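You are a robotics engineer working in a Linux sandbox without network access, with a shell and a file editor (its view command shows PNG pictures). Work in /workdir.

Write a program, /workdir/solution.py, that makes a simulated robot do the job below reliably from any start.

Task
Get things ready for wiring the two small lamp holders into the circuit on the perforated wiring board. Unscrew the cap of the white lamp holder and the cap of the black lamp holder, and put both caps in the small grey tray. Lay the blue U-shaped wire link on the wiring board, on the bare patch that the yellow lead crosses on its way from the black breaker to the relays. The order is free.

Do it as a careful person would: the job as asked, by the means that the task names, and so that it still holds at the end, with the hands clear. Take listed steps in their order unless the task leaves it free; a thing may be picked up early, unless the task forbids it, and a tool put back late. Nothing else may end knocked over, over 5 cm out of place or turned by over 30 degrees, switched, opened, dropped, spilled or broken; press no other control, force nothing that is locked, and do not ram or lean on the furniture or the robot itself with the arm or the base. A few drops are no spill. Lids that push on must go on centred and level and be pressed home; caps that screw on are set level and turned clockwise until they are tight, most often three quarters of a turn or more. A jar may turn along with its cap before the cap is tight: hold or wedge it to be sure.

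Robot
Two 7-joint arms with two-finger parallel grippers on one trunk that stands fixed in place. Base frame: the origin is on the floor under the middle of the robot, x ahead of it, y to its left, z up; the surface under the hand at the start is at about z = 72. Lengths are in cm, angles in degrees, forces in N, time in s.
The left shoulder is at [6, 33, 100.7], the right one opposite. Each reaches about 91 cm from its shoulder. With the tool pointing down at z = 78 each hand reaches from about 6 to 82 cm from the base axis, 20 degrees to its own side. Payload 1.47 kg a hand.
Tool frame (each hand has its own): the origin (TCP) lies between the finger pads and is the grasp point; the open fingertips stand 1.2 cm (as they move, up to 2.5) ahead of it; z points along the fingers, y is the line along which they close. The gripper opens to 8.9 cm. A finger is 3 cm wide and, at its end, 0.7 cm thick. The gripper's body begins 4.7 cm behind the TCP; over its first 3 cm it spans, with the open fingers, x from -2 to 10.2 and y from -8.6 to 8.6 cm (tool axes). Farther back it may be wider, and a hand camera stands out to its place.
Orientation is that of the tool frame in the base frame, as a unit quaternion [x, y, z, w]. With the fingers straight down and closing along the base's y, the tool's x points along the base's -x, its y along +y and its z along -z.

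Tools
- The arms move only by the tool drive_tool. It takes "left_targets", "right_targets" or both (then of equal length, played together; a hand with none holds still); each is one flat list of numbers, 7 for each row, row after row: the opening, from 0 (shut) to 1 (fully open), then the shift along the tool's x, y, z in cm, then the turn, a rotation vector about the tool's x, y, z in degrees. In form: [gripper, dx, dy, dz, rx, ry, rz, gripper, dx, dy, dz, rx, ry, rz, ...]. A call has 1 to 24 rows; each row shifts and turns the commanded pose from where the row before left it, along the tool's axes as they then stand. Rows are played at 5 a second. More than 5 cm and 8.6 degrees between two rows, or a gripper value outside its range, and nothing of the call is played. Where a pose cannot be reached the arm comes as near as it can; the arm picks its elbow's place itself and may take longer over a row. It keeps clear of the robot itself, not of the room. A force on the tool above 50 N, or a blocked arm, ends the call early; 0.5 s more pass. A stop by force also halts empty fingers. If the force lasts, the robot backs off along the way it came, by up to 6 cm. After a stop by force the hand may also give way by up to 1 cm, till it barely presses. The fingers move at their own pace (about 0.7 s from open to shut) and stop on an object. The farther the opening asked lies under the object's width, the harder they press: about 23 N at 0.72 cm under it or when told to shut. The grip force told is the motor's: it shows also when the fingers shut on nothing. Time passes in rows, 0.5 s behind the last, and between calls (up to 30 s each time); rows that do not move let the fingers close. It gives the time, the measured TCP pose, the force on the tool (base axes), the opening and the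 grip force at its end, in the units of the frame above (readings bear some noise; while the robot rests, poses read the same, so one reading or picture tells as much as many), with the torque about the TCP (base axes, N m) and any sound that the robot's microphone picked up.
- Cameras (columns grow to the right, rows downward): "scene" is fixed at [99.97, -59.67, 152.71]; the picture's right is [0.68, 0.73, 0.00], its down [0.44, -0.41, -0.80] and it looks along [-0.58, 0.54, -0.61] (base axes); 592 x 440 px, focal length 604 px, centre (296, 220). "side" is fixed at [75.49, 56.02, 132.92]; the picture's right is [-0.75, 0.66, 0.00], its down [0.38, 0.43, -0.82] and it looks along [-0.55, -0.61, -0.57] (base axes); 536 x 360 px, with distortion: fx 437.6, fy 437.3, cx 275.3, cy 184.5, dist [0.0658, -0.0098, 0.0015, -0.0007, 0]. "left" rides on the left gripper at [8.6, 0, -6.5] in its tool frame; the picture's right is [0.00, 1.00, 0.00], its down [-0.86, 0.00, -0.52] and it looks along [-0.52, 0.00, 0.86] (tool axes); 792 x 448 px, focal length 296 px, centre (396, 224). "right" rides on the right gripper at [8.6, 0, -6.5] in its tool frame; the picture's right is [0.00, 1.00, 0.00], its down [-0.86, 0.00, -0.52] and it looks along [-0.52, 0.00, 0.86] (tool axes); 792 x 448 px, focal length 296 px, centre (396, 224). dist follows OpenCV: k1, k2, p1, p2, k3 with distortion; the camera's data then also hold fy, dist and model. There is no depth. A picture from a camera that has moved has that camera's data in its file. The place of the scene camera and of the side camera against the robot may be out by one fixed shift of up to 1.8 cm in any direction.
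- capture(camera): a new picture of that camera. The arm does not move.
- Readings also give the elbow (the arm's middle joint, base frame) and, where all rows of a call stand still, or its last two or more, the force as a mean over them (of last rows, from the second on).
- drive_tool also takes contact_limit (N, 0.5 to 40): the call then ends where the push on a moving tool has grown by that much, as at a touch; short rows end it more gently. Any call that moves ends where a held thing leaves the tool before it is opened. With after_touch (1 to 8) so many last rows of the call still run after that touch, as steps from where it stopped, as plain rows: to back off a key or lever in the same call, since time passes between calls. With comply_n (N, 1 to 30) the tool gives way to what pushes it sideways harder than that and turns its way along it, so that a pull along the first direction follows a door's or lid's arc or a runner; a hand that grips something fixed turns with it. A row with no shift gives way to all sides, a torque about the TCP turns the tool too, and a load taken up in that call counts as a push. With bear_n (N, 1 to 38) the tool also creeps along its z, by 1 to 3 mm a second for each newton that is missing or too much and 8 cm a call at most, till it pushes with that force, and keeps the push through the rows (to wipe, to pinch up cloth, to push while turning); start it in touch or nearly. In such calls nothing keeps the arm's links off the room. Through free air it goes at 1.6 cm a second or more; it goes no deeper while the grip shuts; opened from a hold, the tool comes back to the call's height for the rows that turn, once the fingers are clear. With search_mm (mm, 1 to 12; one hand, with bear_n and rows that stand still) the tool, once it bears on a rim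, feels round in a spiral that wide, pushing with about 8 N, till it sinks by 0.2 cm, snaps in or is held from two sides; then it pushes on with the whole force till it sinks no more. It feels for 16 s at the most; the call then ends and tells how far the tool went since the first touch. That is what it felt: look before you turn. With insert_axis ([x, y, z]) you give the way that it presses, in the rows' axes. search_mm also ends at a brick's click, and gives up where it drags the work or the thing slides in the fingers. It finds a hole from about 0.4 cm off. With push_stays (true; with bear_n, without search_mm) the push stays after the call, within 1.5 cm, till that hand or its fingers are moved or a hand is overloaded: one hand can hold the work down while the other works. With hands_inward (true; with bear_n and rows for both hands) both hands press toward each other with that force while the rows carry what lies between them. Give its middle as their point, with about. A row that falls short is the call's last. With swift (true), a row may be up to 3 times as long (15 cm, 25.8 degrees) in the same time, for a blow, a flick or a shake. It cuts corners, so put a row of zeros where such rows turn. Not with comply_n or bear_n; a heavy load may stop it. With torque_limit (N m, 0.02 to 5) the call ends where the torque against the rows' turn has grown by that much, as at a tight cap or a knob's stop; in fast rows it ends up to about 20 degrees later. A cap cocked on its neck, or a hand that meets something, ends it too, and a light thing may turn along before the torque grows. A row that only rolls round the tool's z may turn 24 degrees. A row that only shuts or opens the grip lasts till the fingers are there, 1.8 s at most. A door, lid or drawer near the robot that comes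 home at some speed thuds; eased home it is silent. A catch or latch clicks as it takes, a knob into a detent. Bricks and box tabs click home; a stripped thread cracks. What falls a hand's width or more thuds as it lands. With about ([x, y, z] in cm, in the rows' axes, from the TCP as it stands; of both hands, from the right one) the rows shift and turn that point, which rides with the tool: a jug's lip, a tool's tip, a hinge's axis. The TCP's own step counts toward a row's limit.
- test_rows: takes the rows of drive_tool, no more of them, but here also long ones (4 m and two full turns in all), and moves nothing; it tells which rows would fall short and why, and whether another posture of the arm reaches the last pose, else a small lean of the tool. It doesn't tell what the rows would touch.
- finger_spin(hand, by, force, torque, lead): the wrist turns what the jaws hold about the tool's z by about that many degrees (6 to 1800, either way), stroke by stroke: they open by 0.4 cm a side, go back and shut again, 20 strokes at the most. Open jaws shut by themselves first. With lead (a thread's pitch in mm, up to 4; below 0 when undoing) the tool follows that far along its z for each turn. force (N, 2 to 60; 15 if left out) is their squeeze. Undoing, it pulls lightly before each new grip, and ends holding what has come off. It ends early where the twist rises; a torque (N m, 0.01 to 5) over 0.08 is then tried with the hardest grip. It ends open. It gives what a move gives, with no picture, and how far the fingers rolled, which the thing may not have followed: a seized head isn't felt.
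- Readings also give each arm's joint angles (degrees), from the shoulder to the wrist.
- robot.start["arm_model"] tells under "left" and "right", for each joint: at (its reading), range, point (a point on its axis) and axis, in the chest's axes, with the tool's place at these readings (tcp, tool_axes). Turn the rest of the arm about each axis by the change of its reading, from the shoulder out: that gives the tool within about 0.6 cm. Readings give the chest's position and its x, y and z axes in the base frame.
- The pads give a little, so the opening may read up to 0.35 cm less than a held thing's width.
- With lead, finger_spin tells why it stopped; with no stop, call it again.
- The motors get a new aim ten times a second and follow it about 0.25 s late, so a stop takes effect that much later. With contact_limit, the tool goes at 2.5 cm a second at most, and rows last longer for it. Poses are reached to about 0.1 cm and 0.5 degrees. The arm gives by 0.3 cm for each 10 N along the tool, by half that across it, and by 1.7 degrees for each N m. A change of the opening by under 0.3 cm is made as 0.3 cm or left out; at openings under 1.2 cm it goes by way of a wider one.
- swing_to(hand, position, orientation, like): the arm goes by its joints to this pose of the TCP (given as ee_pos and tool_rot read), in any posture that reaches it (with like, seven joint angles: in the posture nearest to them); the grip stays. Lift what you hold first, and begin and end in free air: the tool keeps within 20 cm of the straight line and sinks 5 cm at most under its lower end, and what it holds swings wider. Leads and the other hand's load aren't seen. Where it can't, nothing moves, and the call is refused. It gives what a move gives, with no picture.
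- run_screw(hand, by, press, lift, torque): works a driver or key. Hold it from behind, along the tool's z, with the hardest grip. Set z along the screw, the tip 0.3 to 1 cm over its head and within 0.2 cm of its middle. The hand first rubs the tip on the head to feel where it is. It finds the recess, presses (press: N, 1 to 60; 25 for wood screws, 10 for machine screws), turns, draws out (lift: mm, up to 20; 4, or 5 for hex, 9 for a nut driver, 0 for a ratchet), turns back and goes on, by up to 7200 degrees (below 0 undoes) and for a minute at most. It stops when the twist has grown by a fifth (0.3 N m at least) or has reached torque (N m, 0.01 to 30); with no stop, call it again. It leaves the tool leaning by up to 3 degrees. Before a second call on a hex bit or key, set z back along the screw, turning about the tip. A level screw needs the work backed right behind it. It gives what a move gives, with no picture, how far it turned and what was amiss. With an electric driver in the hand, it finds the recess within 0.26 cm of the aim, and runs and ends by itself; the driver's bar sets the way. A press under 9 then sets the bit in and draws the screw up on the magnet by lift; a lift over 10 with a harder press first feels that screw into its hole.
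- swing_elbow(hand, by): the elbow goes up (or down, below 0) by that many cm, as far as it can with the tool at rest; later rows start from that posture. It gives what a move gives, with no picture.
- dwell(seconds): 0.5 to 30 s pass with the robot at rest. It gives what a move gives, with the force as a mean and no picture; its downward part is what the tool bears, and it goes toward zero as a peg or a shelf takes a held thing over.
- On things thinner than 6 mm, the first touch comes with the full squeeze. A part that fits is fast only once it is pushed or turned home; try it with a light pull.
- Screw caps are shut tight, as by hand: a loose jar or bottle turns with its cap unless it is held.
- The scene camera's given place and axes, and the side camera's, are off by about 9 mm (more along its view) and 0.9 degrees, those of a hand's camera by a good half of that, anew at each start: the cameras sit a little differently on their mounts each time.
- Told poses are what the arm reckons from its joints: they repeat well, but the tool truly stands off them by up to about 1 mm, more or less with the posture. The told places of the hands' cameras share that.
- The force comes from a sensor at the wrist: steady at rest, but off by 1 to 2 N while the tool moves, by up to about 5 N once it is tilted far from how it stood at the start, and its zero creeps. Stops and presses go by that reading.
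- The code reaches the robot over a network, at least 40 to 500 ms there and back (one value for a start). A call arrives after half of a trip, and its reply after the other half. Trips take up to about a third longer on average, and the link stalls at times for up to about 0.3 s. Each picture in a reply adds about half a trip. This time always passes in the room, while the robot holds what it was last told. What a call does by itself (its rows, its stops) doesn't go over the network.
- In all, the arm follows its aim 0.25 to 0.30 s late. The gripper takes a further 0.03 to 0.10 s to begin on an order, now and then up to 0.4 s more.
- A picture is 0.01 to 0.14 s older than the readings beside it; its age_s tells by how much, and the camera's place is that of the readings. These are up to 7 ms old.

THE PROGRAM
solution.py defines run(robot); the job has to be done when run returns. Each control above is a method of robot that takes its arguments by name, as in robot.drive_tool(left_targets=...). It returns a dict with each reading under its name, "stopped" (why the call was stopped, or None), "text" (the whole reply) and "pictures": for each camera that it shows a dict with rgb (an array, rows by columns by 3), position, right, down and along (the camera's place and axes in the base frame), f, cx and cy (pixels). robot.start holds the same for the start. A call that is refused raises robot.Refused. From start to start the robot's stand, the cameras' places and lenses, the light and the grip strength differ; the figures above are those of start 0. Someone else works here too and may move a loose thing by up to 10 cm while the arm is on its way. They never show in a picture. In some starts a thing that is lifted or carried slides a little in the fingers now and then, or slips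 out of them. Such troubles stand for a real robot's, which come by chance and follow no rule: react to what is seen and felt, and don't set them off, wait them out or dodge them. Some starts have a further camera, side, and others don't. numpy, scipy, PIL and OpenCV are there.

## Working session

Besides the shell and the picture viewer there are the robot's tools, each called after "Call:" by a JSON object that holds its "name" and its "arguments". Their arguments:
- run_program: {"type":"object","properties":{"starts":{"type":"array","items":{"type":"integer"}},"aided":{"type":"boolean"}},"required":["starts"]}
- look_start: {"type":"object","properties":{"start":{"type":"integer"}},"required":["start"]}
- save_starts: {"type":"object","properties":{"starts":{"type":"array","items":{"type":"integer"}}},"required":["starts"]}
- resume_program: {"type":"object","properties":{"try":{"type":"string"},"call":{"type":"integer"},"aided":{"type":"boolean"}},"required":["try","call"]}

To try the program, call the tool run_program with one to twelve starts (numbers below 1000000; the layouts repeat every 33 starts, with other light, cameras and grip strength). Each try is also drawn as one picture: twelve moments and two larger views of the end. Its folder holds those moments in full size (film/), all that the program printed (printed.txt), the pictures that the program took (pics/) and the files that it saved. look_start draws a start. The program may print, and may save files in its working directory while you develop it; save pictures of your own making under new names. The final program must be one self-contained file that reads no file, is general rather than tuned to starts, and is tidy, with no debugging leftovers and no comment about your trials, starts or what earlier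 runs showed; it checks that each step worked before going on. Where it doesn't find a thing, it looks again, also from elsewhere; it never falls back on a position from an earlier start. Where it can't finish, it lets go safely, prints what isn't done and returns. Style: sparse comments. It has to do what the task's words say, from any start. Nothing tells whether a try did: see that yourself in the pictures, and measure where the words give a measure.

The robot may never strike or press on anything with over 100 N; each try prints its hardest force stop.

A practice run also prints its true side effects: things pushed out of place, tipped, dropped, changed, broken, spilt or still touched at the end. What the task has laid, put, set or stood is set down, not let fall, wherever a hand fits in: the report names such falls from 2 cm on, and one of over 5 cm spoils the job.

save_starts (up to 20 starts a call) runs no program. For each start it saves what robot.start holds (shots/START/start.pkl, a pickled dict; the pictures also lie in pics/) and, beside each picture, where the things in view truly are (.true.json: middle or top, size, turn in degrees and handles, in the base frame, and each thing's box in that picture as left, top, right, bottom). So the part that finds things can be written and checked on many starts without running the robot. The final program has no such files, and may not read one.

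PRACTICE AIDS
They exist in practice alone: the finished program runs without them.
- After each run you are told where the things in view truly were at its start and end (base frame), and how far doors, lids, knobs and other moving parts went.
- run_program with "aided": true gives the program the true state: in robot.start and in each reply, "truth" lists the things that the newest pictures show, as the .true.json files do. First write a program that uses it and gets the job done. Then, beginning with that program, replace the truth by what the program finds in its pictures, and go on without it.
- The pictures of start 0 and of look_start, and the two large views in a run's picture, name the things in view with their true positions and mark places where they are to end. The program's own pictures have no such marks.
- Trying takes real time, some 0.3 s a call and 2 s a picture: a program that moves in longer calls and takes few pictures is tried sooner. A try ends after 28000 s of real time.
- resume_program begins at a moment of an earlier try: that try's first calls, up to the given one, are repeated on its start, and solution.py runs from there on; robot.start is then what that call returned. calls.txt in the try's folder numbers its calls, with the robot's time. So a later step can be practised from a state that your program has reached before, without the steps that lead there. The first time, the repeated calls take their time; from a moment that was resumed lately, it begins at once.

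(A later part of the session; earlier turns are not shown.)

Call:
{"name": "run_program", "arguments": {"starts": [1,2,3,4,5,6,7,8], "aided": true}}

```text
start 1: the program ran to its end; ended at 251 s after 141 calls; force stops 0; side effects: none; picture: runs/010_start1/film.png
truly, at the start (base frame, cm): blue wire link middle [32.3, -2.0, 72.1], turned 0.0 degrees; free corner of the practice board top [46.5, -25.0, 73.6], turned -90.0 degrees; white lamp holder middle [40.0, 20.0, 73.7], turned -90.0 degrees; black lamp holder middle [45.0, -5.0, 73.7], turned -90.0 degrees; first relay dial cover middle [49.3, -30.3, 81.4], turned to -0.0 degrees (shut 0.0, open 110.0); first relay current dial middle [49.5, -30.4, 81.1], turned to 0.0 degrees (shut 0.0, open 126.0); first relay test button middle [49.5, -31.7, 81.4], slid to -0.0 (shut 0.0, open 0.2); feed lead relay end middle [47.0, -30.0, 79.6], turned -3.0 degrees; first relay reset button middle [48.9, -32.9, 81.2], slid to -0.0 (shut 0.0, open 0.2); yellow feed lead middle [42.0, -23.7, 77.0]; breaker lever middle [38.1, -24.4, 76.9], turned to -22.0 degrees (shut -22.0, open 22.0); second relay dial cover middle [49.1, -35.0, 81.4], turned to -0.0 degrees (shut 0.0, open 110.0); second relay current dial middle [49.2, -35.1, 81.1], turned to 63.0 degrees (shut 0.0, open 126.0); second relay test button middle [49.3, -36.4, 81.4], slid to -0.0 (shut 0.0, open 0.2); white holder cap middle [40.0, 20.0, 76.8], turned -90.0 degrees; second relay reset button middle [48.6, -37.6, 81.2], slid to -0.0 (shut 0.0, open 0.2)
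truly, at the end (base frame, cm): blue wire link middle [48.0, -24.5, 73.7], turned 90.0 degrees; free corner of the practice board top [46.5, -25.0, 73.6], turned -90.0 degrees; white lamp holder middle [40.0, 20.0, 73.7], turned -87.0 degrees; black lamp holder middle [45.2, -4.8, 73.7], turned -73.0 degrees; breaker lever middle [38.1, -24.4, 76.9], turned to -22.0 degrees (shut -22.0, open 22.0); yellow feed lead middle [42.0, -23.7, 77.0]; feed lead breaker end middle [37.2, -21.0, 74.5], turned -89.0 degrees; first relay dial cover middle [49.3, -30.3, 81.4], turned to -0.0 degrees (shut 0.0, open 110.0); first relay test button middle [49.5, -31.7, 81.4], slid to -0.0 (shut 0.0, open 0.2); first relay reset button middle [48.9, -32.9, 81.2], slid to -0.0 (shut 0.0, open 0.2); second relay dial cover middle [49.1, -35.0, 81.4], turned to -0.0 degrees (shut 0.0, open 110.0); green rocker switch middle [38.1, -33.7, 75.4], turned to -8.0 degrees (shut -8.0, open 8.0); red switch lead middle [39.3, -30.9, 74.2]; second relay test button middle [49.3, -36.4, 81.4], slid to -0.0 (shut 0.0, open 0.2); second relay reset button middle [48.6, -37.6, 81.2], slid to -0.0 (shut 0.0, open 0.2); wiring practice board middle [44.0, -32.0, 76.6], turned -90.0 degrees
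truly, parts that move: first relay dial cover turns from 0 (shut) to 110 (open) degrees: -0 at the start, -0 to -0 on the way, -0 at the end; first relay current dial turns from 0 (shut) to 126 (open) degrees: 0 at the start, 0 to 0 on the way, 0 at the end; first relay test button slides from 0 (shut) to 2 (open) mm: -0 at the start, -0 to -0 on the way, -0 at the end; first relay reset button slides from 0 (shut) to 2 (open) mm: -0 at the start, -0 to -0 on the way, -0 at the end; breaker lever turns from -22 (shut) to 22 (open) degrees: -22 at the start, -22 to -22 on the way, -22 at the end; second relay dial cover turns from 0 (shut) to 110 (open) degrees: -0 at the start, -0 to -0 on the way, -0 at the end; second relay current dial turns from 0 (shut) to 126 (open) degrees: 63 at the start, 63 to 63 on the way, 63 at the end; second relay test button slides from 0 (shut) to 2 (open) mm: -0 at the start, -0 to -0 on the way, -0 at the end
grip 27.7
grip 27.7

start 2: the program ran to its end; ended at 243 s after 140 calls; force stops 0; side effects: none; picture: runs/010_start2/film.png
truly, at the start (base frame, cm): blue wire link middle [32.3, 3.0, 72.1], turned 0.0 degrees; free corner of the practice board top [46.5, -20.0, 73.6], turned -90.0 degrees; white lamp holder middle [40.0, 25.0, 73.7], turned -90.0 degrees; black lamp holder middle [45.0, 0.0, 73.7], turned -90.0 degrees; first relay dial cover middle [49.3, -25.3, 81.4], turned to -0.0 degrees (shut 0.0, open 110.0); first relay current dial middle [49.5, -25.4, 81.1], turned to 0.0 degrees (shut 0.0, open 126.0); first relay test button middle [49.5, -26.7, 81.4], slid to -0.0 (shut 0.0, open 0.2); first relay reset button middle [48.9, -27.9, 81.2], slid to -0.0 (shut 0.0, open 0.2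); feed lead relay end middle [47.0, -25.0, 79.6], turned -3.0 degrees; second relay dial cover middle [49.1, -30.0, 81.4], turned to -0.0 degrees (shut 0.0, open 110.0); second relay current dial middle [49.2, -30.1, 81.1], turned to 63.0 degrees (shut 0.0, open 126.0); second relay test button middle [49.3, -31.4, 81.4], slid to -0.0 (shut 0.0, open 0.2); second relay reset button middle [48.6, -32.6, 81.2], slid to -0.0 (shut 0.0, open 0.2); yellow feed lead middle [42.0, -18.7, 77.0]; breaker lever middle [38.1, -19.4, 76.9], turned to -22.0 degrees (shut -22.0, open 22.0); white holder cap middle [40.0, 25.0, 76.8], turned -90.0 degrees
truly, at the end (base frame, cm): blue wire link middle [47.9, -19.4, 73.7], turned 90.0 degrees; free corner of the practice board top [46.5, -20.0, 73.6], turned -90.0 degrees; white lamp holder middle [40.0, 25.0, 73.7], turned -79.0 degrees; black lamp holder middle [45.0, 0.0, 73.7], turned -87.0 degrees; breaker lever middle [38.1, -19.4, 76.9], turned to -22.0 degrees (shut -22.0, open 22.0); yellow feed lead middle [42.0, -18.7, 77.0]; feed lead relay end middle [47.0, -25.0, 79.6], turned -3.0 degrees; first relay dial cover middle [49.3, -25.3, 81.4], turned to -0.0 degrees (shut 0.0, open 110.0); first relay current dial middle [49.5, -25.4, 81.1], turned to 0.0 degrees (shut 0.0, open 126.0); first relay test button middle [49.5, -26.7, 81.4], slid to -0.0 (shut 0.0, open 0.2); first relay reset button middle [48.9, -27.9, 81.2], slid to -0.0 (shut 0.0, open 0.2); second relay dial cover middle [49.1, -30.0, 81.4], turned to -0.0 degrees (shut 0.0, open 110.0); feed lead breaker end middle [37.2, -16.0, 74.5], turned -89.0 degrees; second relay test button middle [49.3, -31.4, 81.4], slid to -0.0 (shut 0.0, open 0.2); green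 rocker switch middle [38.1, -28.7, 75.4], turned to -8.0 degrees (shut -8.0, open 8.0); second relay reset button middle [48.6, -32.6, 81.2], slid to -0.0 (shut 0.0, open 0.2)
truly, parts that move: first relay dial cover turns from 0 (shut) to 110 (open) degrees: -0 at the start, -0 to -0 on the way, -0 at the end; first relay current dial turns from 0 (shut) to 126 (open) degrees: 0 at the start, 0 to 0 on the way, 0 at the end; first relay test button slides from 0 (shut) to 2 (open) mm: -0 at the start, -0 to -0 on the way, -0 at the end; first relay reset button slides from 0 (shut) to 2 (open) mm: -0 at the start, -0 to -0 on the way, -0 at the end; second relay dial cover turns from 0 (shut) to 110 (open) degrees: -0 at the start, -0 to -0 on the way, -0 at the end; second relay current dial turns from 0 (shut) to 126 (open) degrees: 63 at the start, 63 to 63 on the way, 63 at the end; second relay test button slides from 0 (shut) to 2 (open) mm: -0 at the start, -0 to -0 on the way, -0 at the end; second relay reset button slides from 0 (shut) to 2 (open) mm: -0 at the start, -0 to -0 on the way, -0 at the end
grip 27.3
MOVED call 47 black holder cap [45.0, 0.0, 77.1]->[44.9, 0.0, 78.2] yaw -178.0->-178.0 tilt 0 L [45.02, 0.06, 79.59] R [30.16, -37.94, 103.09]
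grip 27.1

start 3: the program ran to its end; ended at 218 s after 136 calls; force stops 0; side effects: none; picture: runs/010_start3/film.png
truly, at the start (base frame, cm): blue wire link middle [32.3, 8.0, 72.1], turned 0.0 degrees; free corner of the practice board top [46.5, -15.0, 73.6], turned -90.0 degrees; white lamp holder middle [40.0, 30.0, 73.7], turned -90.0 degrees; black lamp holder middle [45.0, 5.0, 73.7], turned -90.0 degrees; white holder cap middle [40.0, 30.0, 76.8], turned -90.0 degrees; first relay dial cover middle [49.3, -20.3, 81.4], turned to -0.0 degrees (shut 0.0, open 110.0); first relay current dial middle [49.5, -20.4, 81.1], turned to 0.0 degrees (shut 0.0, open 126.0); first relay test button middle [49.5, -21.7, 81.4], slid to -0.0 (shut 0.0, open 0.2); feed lead relay end middle [47.0, -20.0, 79.6], turned -3.0 degrees; breaker lever middle [38.1, -14.4, 76.9], turned to -22.0 degrees (shut -22.0, open 22.0); first relay reset button middle [48.9, -22.9, 81.2], slid to -0.0 (shut 0.0, open 0.2); yellow feed lead middle [42.0, -13.7, 77.0]; narrow black wire link middle [38.0, 20.2, 72.5], turned 33.0 degrees; narrow yellow wire link middle [43.1, 20.0, 72.5], turned 56.0 degrees; grey link tray middle [38.0, 18.0, 73.1], turned 0.0 degrees; second relay dial cover middle [49.1, -25.0, 81.4], turned to -0.0 degrees (shut 0.0, open 110.0)
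truly, at the end (base frame, cm): blue wire link middle [48.5, -11.0, 73.7], turned 90.0 degrees; free corner of the practice board top [46.5, -15.0, 73.6], turned -90.0 degrees; white lamp holder middle [40.1, 30.2, 73.7], turned -70.0 degrees; black lamp holder middle [44.9, 5.0, 73.7], turned -85.0 degrees; first relay dial cover middle [49.3, -20.3, 81.4], turned to -0.0 degrees (shut 0.0, open 110.0); feed lead relay end middle [47.0, -20.0, 79.6], turned -3.0 degrees; first relay reset button middle [48.9, -22.9, 81.2], slid to -0.0 (shut 0.0, open 0.2); breaker lever middle [38.1, -14.4, 76.9], turned to -22.0 degrees (shut -22.0, open 22.0); first relay test button middle [49.5, -21.7, 81.4], slid to -0.0 (shut 0.0, open 0.2); first relay current dial middle [49.5, -20.4, 81.1], turned to 0.0 degrees (shut 0.0, open 126.0); second relay dial cover middle [49.1, -25.0, 81.4], turned to -0.0 degrees (shut 0.0, open 110.0); second relay current dial middle [49.2, -25.1, 81.1], turned to 63.0 degrees (shut 0.0, open 126.0); second relay test button middle [49.3, -26.4, 81.4], slid to -0.0 (shut 0.0, open 0.2); second relay reset button middle [48.6, -27.6, 81.2], slid to -0.0 (shut 0.0, open 0.2); yellow feed lead middle [42.0, -13.7, 77.0]; green rocker switch middle [38.1, -23.7, 75.4], turned to -8.0 degrees (shut -8.0, open 8.0)
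truly, parts that move: first relay dial cover turns from 0 (shut) to 110 (open) degrees: -0 at the start, -0 to -0 on the way, -0 at the end; first relay current dial turns from 0 (shut) to 126 (open) degrees: 0 at the start, 0 to 0 on the way, 0 at the end; first relay test button slides from 0 (shut) to 2 (open) mm: -0 at the start, -0 to -0 on the way, -0 at the end; breaker lever turns from -22 (shut) to 22 (open) degrees: -22 at the start, -22 to -22 on the way, -22 at the end; first relay reset button slides from 0 (shut) to 2 (open) mm: -0 at the start, -0 to -0 on the way, -0 at the end; second relay dial cover turns from 0 (shut) to 110 (open) degrees: -0 at the start, -0 to -0 on the way, -0 at the end; second relay current dial turns from 0 (shut) to 126 (open) degrees: 63 at the start, 63 to 63 on the way, 63 at the end; second relay test button slides from 0 (shut) to 2 (open) mm: -0 at the start, -0 to -0 on the way, -0 at the end
grip 28.6
grip 27.4
MOVED call 130 blue wire link [48.0, -4.9, 75.2]->[48.5, -11.0, 73.7] yaw 90.0->90.0 tilt 0 L [30.13, 37.97, 103.02] R [48.0, -11.87, 77.62]
LOST link

start 4: the program ran to its end; ended at 246 s after 138 calls; force stops 0; side effects: none; picture: runs/010_start4/film.png
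truly, at the start (base frame, cm): blue wire link middle [32.3, -2.0, 72.1], turned 0.0 degrees; free corner of the practice board top [46.5, -25.0, 73.6], turned -90.0 degrees; white lamp holder middle [40.0, 20.0, 73.7], turned -90.0 degrees; black lamp holder middle [45.0, -5.0, 73.7], turned -90.0 degrees; first relay dial cover middle [49.3, -30.3, 81.4], turned to -0.0 degrees (shut 0.0, open 110.0); first relay current dial middle [49.5, -30.3, 81.1], turned to 0.0 degrees (shut 0.0, open 126.0); first relay test button middle [49.5, -31.7, 81.4], slid to -0.0 (shut 0.0, open 0.2); first relay reset button middle [48.9, -32.9, 81.2], slid to -0.0 (shut 0.0, open 0.2); feed lead relay end middle [47.0, -30.0, 79.6], turned -3.0 degrees; second relay dial cover middle [49.1, -35.0, 81.4], turned to -0.0 degrees (shut 0.0, open 110.0); second relay current dial middle [49.2, -35.1, 81.1], turned to 63.0 degrees (shut 0.0, open 126.0); second relay test button middle [49.3, -36.4, 81.4], slid to -0.0 (shut 0.0, open 0.2); yellow feed lead middle [42.0, -23.6, 77.0]; second relay reset button middle [48.7, -37.6, 81.2], slid to -0.0 (shut 0.0, open 0.2); first relay first lower screw middle [45.9, -29.9, 76.2], turned to 0.0 degrees (shut 0.0, open 540.0); breaker lever middle [38.1, -24.4, 76.9], turned to -22.0 degrees (shut -22.0, open 22.0)
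truly, at the end (base frame, cm): blue wire link middle [48.0, -24.6, 73.7], turned 90.0 degrees; free corner of the practice board top [46.5, -25.0, 73.6], turned -90.0 degrees; white lamp holder middle [40.0, 20.0, 73.7], turned -78.0 degrees; black lamp holder middle [45.0, -5.0, 73.7], turned -65.0 degrees; breaker lever middle [38.1, -24.4, 76.9], turned to -22.0 degrees (shut -22.0, open 22.0); yellow feed lead middle [42.0, -23.6, 77.0]; feed lead breaker end middle [37.2, -21.0, 74.5], turned -89.0 degrees; first relay dial cover middle [49.3, -30.3, 81.4], turned to -0.0 degrees (shut 0.0, open 110.0); first relay test button middle [49.5, -31.7, 81.4], slid to -0.0 (shut 0.0, open 0.2); first relay reset button middle [48.9, -32.9, 81.2], slid to -0.0 (shut 0.0, open 0.2); second relay dial cover middle [49.1, -35.0, 81.4], turned to -0.0 degrees (shut 0.0, open 110.0); green rocker switch middle [38.1, -33.7, 75.4], turned to -8.0 degrees (shut -8.0, open 8.0); red switch lead middle [39.3, -30.9, 74.2]; second relay test button middle [49.3, -36.4, 81.4], slid to -0.0 (shut 0.0, open 0.2); second relay reset button middle [48.7, -37.6, 81.2], slid to -0.0 (shut 0.0, open 0.2); wiring practice board middle [44.0, -32.0, 76.6], turned -90.0 degrees
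truly, parts that move: first relay dial cover turns from 0 (shut) to 110 (open) degrees: -0 at the start, -0 to -0 on the way, -0 at the end; first relay current dial turns from 0 (shut) to 126 (open) degrees: 0 at the start, 0 to 0 on the way, 0 at the end; first relay test button slides from 0 (shut) to 2 (open) mm: -0 at the start, -0 to -0 on the way, -0 at the end; first relay reset button slides from 0 (shut) to 2 (open) mm: -0 at the start, -0 to -0 on the way, -0 at the end; second relay dial cover turns from 0 (shut) to 110 (open) degrees: -0 at the start, -0 to -0 on the way, -0 at the end; second relay current dial turns from 0 (shut) to 126 (open) degrees: 63 at the start, 63 to 63 on the way, 63 at the end; second relay test button slides from 0 (shut) to 2 (open) mm: -0 at the start, -0 to -0 on the way, -0 at the end; second relay reset button slides from 0 (shut) to 2 (open) mm: -0 at the start, -0 to -0 on the way, -0 at the end
grip 27.6
grip 28.2

start 5: the program ran to its end; ended at 221 s after 143 calls; force stops 0; side effects: none; picture: runs/010_start5/film.png
truly, at the start (base frame, cm): blue wire link middle [32.3, 3.0, 72.1], turned 0.0 degrees; free corner of the practice board top [46.5, -20.0, 73.6], turned -90.0 degrees; white lamp holder middle [40.0, 25.0, 73.7], turned -90.0 degrees; black lamp holder middle [45.0, 0.0, 73.7], turned -90.0 degrees; first relay dial cover middle [49.3, -25.3, 81.4], turned to -0.0 degrees (shut 0.0, open 110.0); first relay current dial middle [49.5, -25.4, 81.1], turned to 0.0 degrees (shut 0.0, open 126.0); first relay test button middle [49.5, -26.7, 81.4], slid to -0.0 (shut 0.0, open 0.2); first relay reset button middle [48.9, -27.9, 81.2], slid to -0.0 (shut 0.0, open 0.2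); feed lead relay end middle [47.0, -25.0, 79.6], turned -3.0 degrees; second relay dial cover middle [49.1, -30.0, 81.4], turned to -0.0 degrees (shut 0.0, open 110.0); second relay current dial middle [49.2, -30.1, 81.1], turned to 63.0 degrees (shut 0.0, open 126.0); second relay test button middle [49.3, -31.4, 81.4], slid to -0.0 (shut 0.0, open 0.2); yellow feed lead middle [42.0, -18.7, 77.0]; second relay reset button middle [48.6, -32.6, 81.2], slid to -0.0 (shut 0.0, open 0.2); breaker lever middle [38.1, -19.4, 76.9], turned to -22.0 degrees (shut -22.0, open 22.0); white holder cap middle [40.0, 25.0, 76.8], turned -90.0 degrees
truly, at the end (base frame, cm): blue wire link middle [48.1, -19.4, 73.7], turned 90.0 degrees; free corner of the practice board top [46.5, -20.0, 73.6], turned -90.0 degrees; white lamp holder middle [40.0, 25.0, 73.7], turned -84.0 degrees; black lamp holder middle [44.8, 0.1, 73.7], turned -87.0 degrees; breaker lever middle [38.1, -19.4, 76.9], turned to -22.0 degrees (shut -22.0, open 22.0); feed lead relay end middle [47.0, -25.0, 79.6], turned -3.0 degrees; yellow feed lead middle [42.0, -18.7, 77.0]; first relay dial cover middle [49.3, -25.3, 81.4], turned to -0.0 degrees (shut 0.0, open 110.0); first relay test button middle [49.5, -26.7, 81.4], slid to -0.0 (shut 0.0, open 0.2); first relay reset button middle [48.9, -27.9, 81.2], slid to -0.0 (shut 0.0, open 0.2); second relay dial cover middle [49.1, -30.0, 81.4], turned to -0.0 degrees (shut 0.0, open 110.0); second relay current dial middle [49.2, -30.1, 81.1], turned to 63.0 degrees (shut 0.0, open 126.0); red switch lead end middle [37.4, -23.4, 74.5], turned 91.0 degrees; feed lead breaker end middle [37.2, -16.0, 74.5], turned -89.0 degrees; second relay test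 button middle [49.3, -31.4, 81.4], slid to -0.0 (shut 0.0, open 0.2); green rocker switch middle [38.1, -28.7, 75.4], turned to -8.0 degrees (shut -8.0, open 8.0)
truly, parts that move: first relay dial cover turns from 0 (shut) to 110 (open) degrees: -0 at the start, -0 to -0 on the way, -0 at the end; first relay current dial turns from 0 (shut) to 126 (open) degrees: 0 at the start, 0 to 0 on the way, 0 at the end; first relay test button slides from 0 (shut) to 2 (open) mm: -0 at the start, -0 to -0 on the way, -0 at the end; first relay reset button slides from 0 (shut) to 2 (open) mm: -0 at the start, -0 to -0 on the way, -0 at the end; second relay dial cover turns from 0 (shut) to 110 (open) degrees: -0 at the start, -0 to -0 on the way, -0 at the end; second relay current dial turns from 0 (shut) to 126 (open) degrees: 63 at the start, 63 to 63 on the way, 63 at the end; second relay test button slides from 0 (shut) to 2 (open) mm: -0 at the start, -0 to -0 on the way, -0 at the end; second relay reset button slides from 0 (shut) to 2 (open) mm: -0 at the start, -0 to -0 on the way, -0 at the end
grip 19.7
grip 19.8

start 6: the program ran to its end; ended at 216 s after 133 calls; force stops 0; side effects: none; picture: runs/010_start6/film.png
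truly, at the start (base frame, cm): blue wire link middle [32.3, 8.0, 72.1], turned 0.0 degrees; free corner of the practice board top [46.5, -15.0, 73.6], turned -90.0 degrees; white lamp holder middle [40.0, 30.0, 73.7], turned -90.0 degrees; black lamp holder middle [45.0, 5.0, 73.7], turned -90.0 degrees; first relay dial cover middle [49.3, -20.3, 81.4], turned to -0.0 degrees (shut 0.0, open 110.0); first relay current dial middle [49.5, -20.4, 81.1], turned to 0.0 degrees (shut 0.0, open 126.0); first relay test button middle [49.5, -21.7, 81.4], slid to -0.0 (shut 0.0, open 0.2); first relay reset button middle [48.9, -22.9, 81.2], slid to -0.0 (shut 0.0, open 0.2); feed lead relay end middle [47.0, -20.0, 79.6], turned -3.0 degrees; second relay dial cover middle [49.1, -25.0, 81.4], turned to -0.0 degrees (shut 0.0, open 110.0); second relay current dial middle [49.2, -25.1, 81.1], turned to 63.0 degrees (shut 0.0, open 126.0); second relay test button middle [49.3, -26.4, 81.4], slid to -0.0 (shut 0.0, open 0.2); second relay reset button middle [48.6, -27.6, 81.2], slid to -0.0 (shut 0.0, open 0.2); yellow feed lead middle [42.0, -13.7, 77.0]; breaker lever middle [38.1, -14.4, 76.9], turned to -22.0 degrees (shut -22.0, open 22.0); white holder cap middle [40.0, 30.0, 76.8], turned -90.0 degrees
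truly, at the end (base frame, cm): blue wire link middle [48.0, -14.3, 73.7], turned 90.0 degrees; free corner of the practice board top [46.5, -15.0, 73.6], turned -90.0 degrees; white lamp holder middle [40.2, 29.9, 73.7], turned -74.0 degrees; black lamp holder middle [44.8, 4.9, 73.7], turned -44.0 degrees; first relay dial cover middle [49.3, -20.3, 81.4], turned to -0.0 degrees (shut 0.0, open 110.0); feed lead relay end middle [47.0, -20.0, 79.6], turned -3.0 degrees; first relay reset button middle [48.9, -22.9, 81.2], slid to -0.0 (shut 0.0, open 0.2); breaker lever middle [38.1, -14.4, 76.9], turned to -22.0 degrees (shut -22.0, open 22.0); first relay test button middle [49.5, -21.7, 81.4], slid to -0.0 (shut 0.0, open 0.2); first relay current dial middle [49.5, -20.4, 81.1], turned to 0.0 degrees (shut 0.0, open 126.0); second relay dial cover middle [49.1, -25.0, 81.4], turned to -0.0 degrees (shut 0.0, open 110.0); second relay current dial middle [49.2, -25.1, 81.1], turned to 63.0 degrees (shut 0.0, open 126.0); second relay test button middle [49.3, -26.4, 81.4], slid to -0.0 (shut 0.0, open 0.2); second relay reset button middle [48.6, -27.6, 81.2], slid to -0.0 (shut 0.0, open 0.2); yellow feed lead middle [42.0, -13.7, 77.0]; green rocker switch middle [38.1, -23.7, 75.4], turned to -8.0 degrees (shut -8.0, open 8.0)
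truly, parts that move: first relay dial cover turns from 0 (shut) to 110 (open) degrees: -0 at the start, -0 to -0 on the way, -0 at the end; first relay current dial turns from 0 (shut) to 126 (open) degrees: 0 at the start, 0 to 0 on the way, 0 at the end; first relay test button slides from 0 (shut) to 2 (open) mm: -0 at the start, -0 to -0 on the way, -0 at the end; first relay reset button slides from 0 (shut) to 2 (open) mm: -0 at the start, -0 to -0 on the way, -0 at the end; second relay dial cover turns from 0 (shut) to 110 (open) degrees: -0 at the start, -0 to -0 on the way, -0 at the end; second relay current dial turns from 0 (shut) to 126 (open) degrees: 63 at the start, 63 to 63 on the way, 63 at the end; second relay test button slides from 0 (shut) to 2 (open) mm: -0 at the start, -0 to -0 on the way, -0 at the end; second relay reset button slides from 0 (shut) to 2 (open) mm: -0 at the start, -0 to -0 on the way, -0 at the end
grip 28.2
grip 27.3

start 7: the program ran to its end; ended at 229 s after 140 calls; force stops 0; side effects: none; picture: runs/010_start7/film.png
truly, at the start (base frame, cm): blue wire link middle [32.3, -2.0, 72.1], turned 0.0 degrees; free corner of the practice board top [46.5, -25.0, 73.6], turned -90.0 degrees; white lamp holder middle [40.0, 20.0, 73.7], turned -90.0 degrees; black lamp holder middle [45.0, -5.0, 73.7], turned -90.0 degrees; first relay dial cover middle [49.3, -30.3, 81.4], turned to -0.0 degrees (shut 0.0, open 110.0); first relay test button middle [49.5, -31.7, 81.4], slid to -0.0 (shut 0.0, open 0.2); first relay reset button middle [48.9, -32.9, 81.2], slid to -0.0 (shut 0.0, open 0.2); feed lead relay end middle [47.0, -30.0, 79.6], turned -3.0 degrees; second relay dial cover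 middle [49.1, -35.0, 81.4], turned to -0.0 degrees (shut 0.0, open 110.0); second relay current dial middle [49.2, -35.1, 81.1], turned to 63.0 degrees (shut 0.0, open 126.0); second relay test button middle [49.3, -36.4, 81.4], slid to -0.0 (shut 0.0, open 0.2); yellow feed lead middle [42.0, -23.7, 77.0]; breaker lever middle [38.1, -24.4, 76.9], turned to -22.0 degrees (shut -22.0, open 22.0); second relay reset button middle [48.6, -37.6, 81.2], slid to -0.0 (shut 0.0, open 0.2); white holder cap middle [40.0, 20.0, 76.8], turned -90.0 degrees; feed lead breaker end middle [37.2, -21.0, 74.5], turned -89.0 degrees
truly, at the end (base frame, cm): blue wire link middle [48.0, -24.6, 73.7], turned 90.0 degrees; free corner of the practice board top [46.5, -25.0, 73.6], turned -90.0 degrees; white lamp holder middle [40.0, 20.0, 73.7], turned -81.0 degrees; black lamp holder middle [45.1, -5.0, 73.7], turned -84.0 degrees; breaker lever middle [38.1, -24.4, 76.9], turned to -22.0 degrees (shut -22.0, open 22.0); yellow feed lead middle [42.0, -23.7, 77.0]; feed lead breaker end middle [37.2, -21.0, 74.5], turned -89.0 degrees; first relay dial cover middle [49.3, -30.3, 81.4], turned to -0.0 degrees (shut 0.0, open 110.0); first relay test button middle [49.5, -31.7, 81.4], slid to -0.0 (shut 0.0, open 0.2); first relay reset button middle [48.9, -32.9, 81.2], slid to -0.0 (shut 0.0, open 0.2); second relay dial cover middle [49.1, -35.0, 81.4], turned to -0.0 degrees (shut 0.0, open 110.0); green rocker switch middle [38.1, -33.7, 75.4], turned to -8.0 degrees (shut -8.0, open 8.0); red switch lead middle [39.3, -30.9, 74.2]; second relay test button middle [49.3, -36.4, 81.4], slid to -0.0 (shut 0.0, open 0.2); second relay reset button middle [48.6, -37.6, 81.2],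 slid to -0.0 (shut 0.0, open 0.2); wiring practice board middle [44.0, -32.0, 76.6], turned -90.0 degrees
truly, parts that move: first relay dial cover turns from 0 (shut) to 110 (open) degrees: -0 at the start, -0 to -0 on the way, -0 at the end; first relay test button slides from 0 (shut) to 2 (open) mm: -0 at the start, -0 to -0 on the way, -0 at the end; first relay reset button slides from 0 (shut) to 2 (open) mm: -0 at the start, -0 to -0 on the way, -0 at the end; second relay dial cover turns from 0 (shut) to 110 (open) degrees: -0 at the start, -0 to -0 on the way, -0 at the end; second relay current dial turns from 0 (shut) to 126 (open) degrees: 63 at the start, 63 to 63 on the way, 63 at the end; second relay test button slides from 0 (shut) to 2 (open) mm: -0 at the start, -0 to -0 on the way, -0 at the end; breaker lever turns from -22 (shut) to 22 (open) degrees: -22 at the start, -22 to -22 on the way, -22 at the end; second relay reset button slides from 0 (shut) to 2 (open) mm: -0 at the start, -0 to -0 on the way, -0 at the end
grip 28.0
grip 27.8

start 8: the program ran to its end; ended at 219 s after 138 calls; force stops 0; side effects: none; picture: runs/010_start8/film.png
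truly, at the start (base frame, cm): blue wire link middle [32.3, 3.0, 72.1], turned 0.0 degrees; free corner of the practice board top [46.5, -20.0, 73.6], turned -90.0 degrees; white lamp holder middle [40.0, 25.0, 73.7], turned -90.0 degrees; black lamp holder middle [45.0, 0.0, 73.7], turned -90.0 degrees; white holder cap middle [40.0, 25.0, 76.8], turned -90.0 degrees; first relay dial cover middle [49.3, -25.3, 81.4], turned to -0.0 degrees (shut 0.0, open 110.0); breaker lever middle [38.1, -19.4, 76.9], turned to -22.0 degrees (shut -22.0, open 22.0); yellow feed lead middle [42.0, -18.6, 77.0]; feed lead relay end middle [47.0, -25.0, 79.6], turned -3.0 degrees; first relay test button middle [49.5, -26.7, 81.4], slid to -0.0 (shut 0.0, open 0.2); first relay reset button middle [48.9, -27.9, 81.2], slid to -0.0 (shut 0.0, open 0.2); feed lead breaker end middle [37.2, -16.0, 74.5], turned -89.0 degrees; black holder cap middle [45.0, 0.0, 76.8], turned -90.0 degrees; second relay dial cover middle [49.1, -30.0, 81.4], turned to -0.0 degrees (shut 0.0, open 110.0); second relay test button middle [49.3, -31.4, 81.4], slid to -0.0 (shut 0.0, open 0.2); narrow black wire link middle [38.0, 15.2, 72.5], turned 33.0 degrees
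truly, at the end (base frame, cm): blue wire link middle [48.0, -19.4, 73.7], turned 90.0 degrees; free corner of the practice board top [46.5, -20.0, 73.6], turned -90.0 degrees; white lamp holder middle [39.9, 25.0, 73.7], turned -70.0 degrees; black lamp holder middle [45.1, -0.1, 73.7], turned -70.0 degrees; breaker lever middle [38.1, -19.4, 76.9], turned to -22.0 degrees (shut -22.0, open 22.0); feed lead relay end middle [47.0, -25.0, 79.6], turned -3.0 degrees; yellow feed lead middle [42.0, -18.6, 77.0]; first relay dial cover middle [49.3, -25.3, 81.4], turned to -0.0 degrees (shut 0.0, open 110.0); first relay current dial middle [49.5, -25.3, 81.1], turned to 0.0 degrees (shut 0.0, open 126.0); first relay test button middle [49.5, -26.7, 81.4], slid to -0.0 (shut 0.0, open 0.2); first relay reset button middle [48.9, -27.9, 81.2], slid to -0.0 (shut 0.0, open 0.2); second relay dial cover middle [49.1, -30.0, 81.4], turned to -0.0 degrees (shut 0.0, open 110.0); second relay current dial middle [49.2, -30.1, 81.1], turned to 63.0 degrees (shut 0.0, open 126.0); red switch lead end middle [37.4, -23.4, 74.5], turned 92.0 degrees; feed lead breaker end middle [37.2, -16.0, 74.5], turned -88.0 degrees; second relay test button middle [49.3, -31.4, 81.4], slid to -0.0 (shut 0.0, open 0.2)
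truly, parts that move: first relay dial cover turns from 0 (shut) to 110 (open) degrees: -0 at the start, -0 to -0 on the way, -0 at the end; breaker lever turns from -22 (shut) to 22 (open) degrees: -22 at the start, -22 to -22 on the way, -22 at the end; first relay test button slides from 0 (shut) to 2 (open) mm: -0 at the start, -0 to -0 on the way, -0 at the end; first relay reset button slides from 0 (shut) to 2 (open) mm: -0 at the start, -0 to -0 on the way, -0 at the end; second relay dial cover turns from 0 (shut) to 110 (open) degrees: -0 at the start, -0 to -0 on the way, -0 at the end; second relay test button slides from 0 (shut) to 2 (open) mm: -0 at the start, -0 to -0 on the way, -0 at the end; first relay current dial turns from 0 (shut) to 126 (open) degrees: 0 at the start, 0 to 0 on the way, 0 at the end; green rocker switch turns from -8 (shut) to 8 (open) degrees: -8 at the start, -8 to -8 on the way, -8 at the end
grip 27.8
grip 28.0
```

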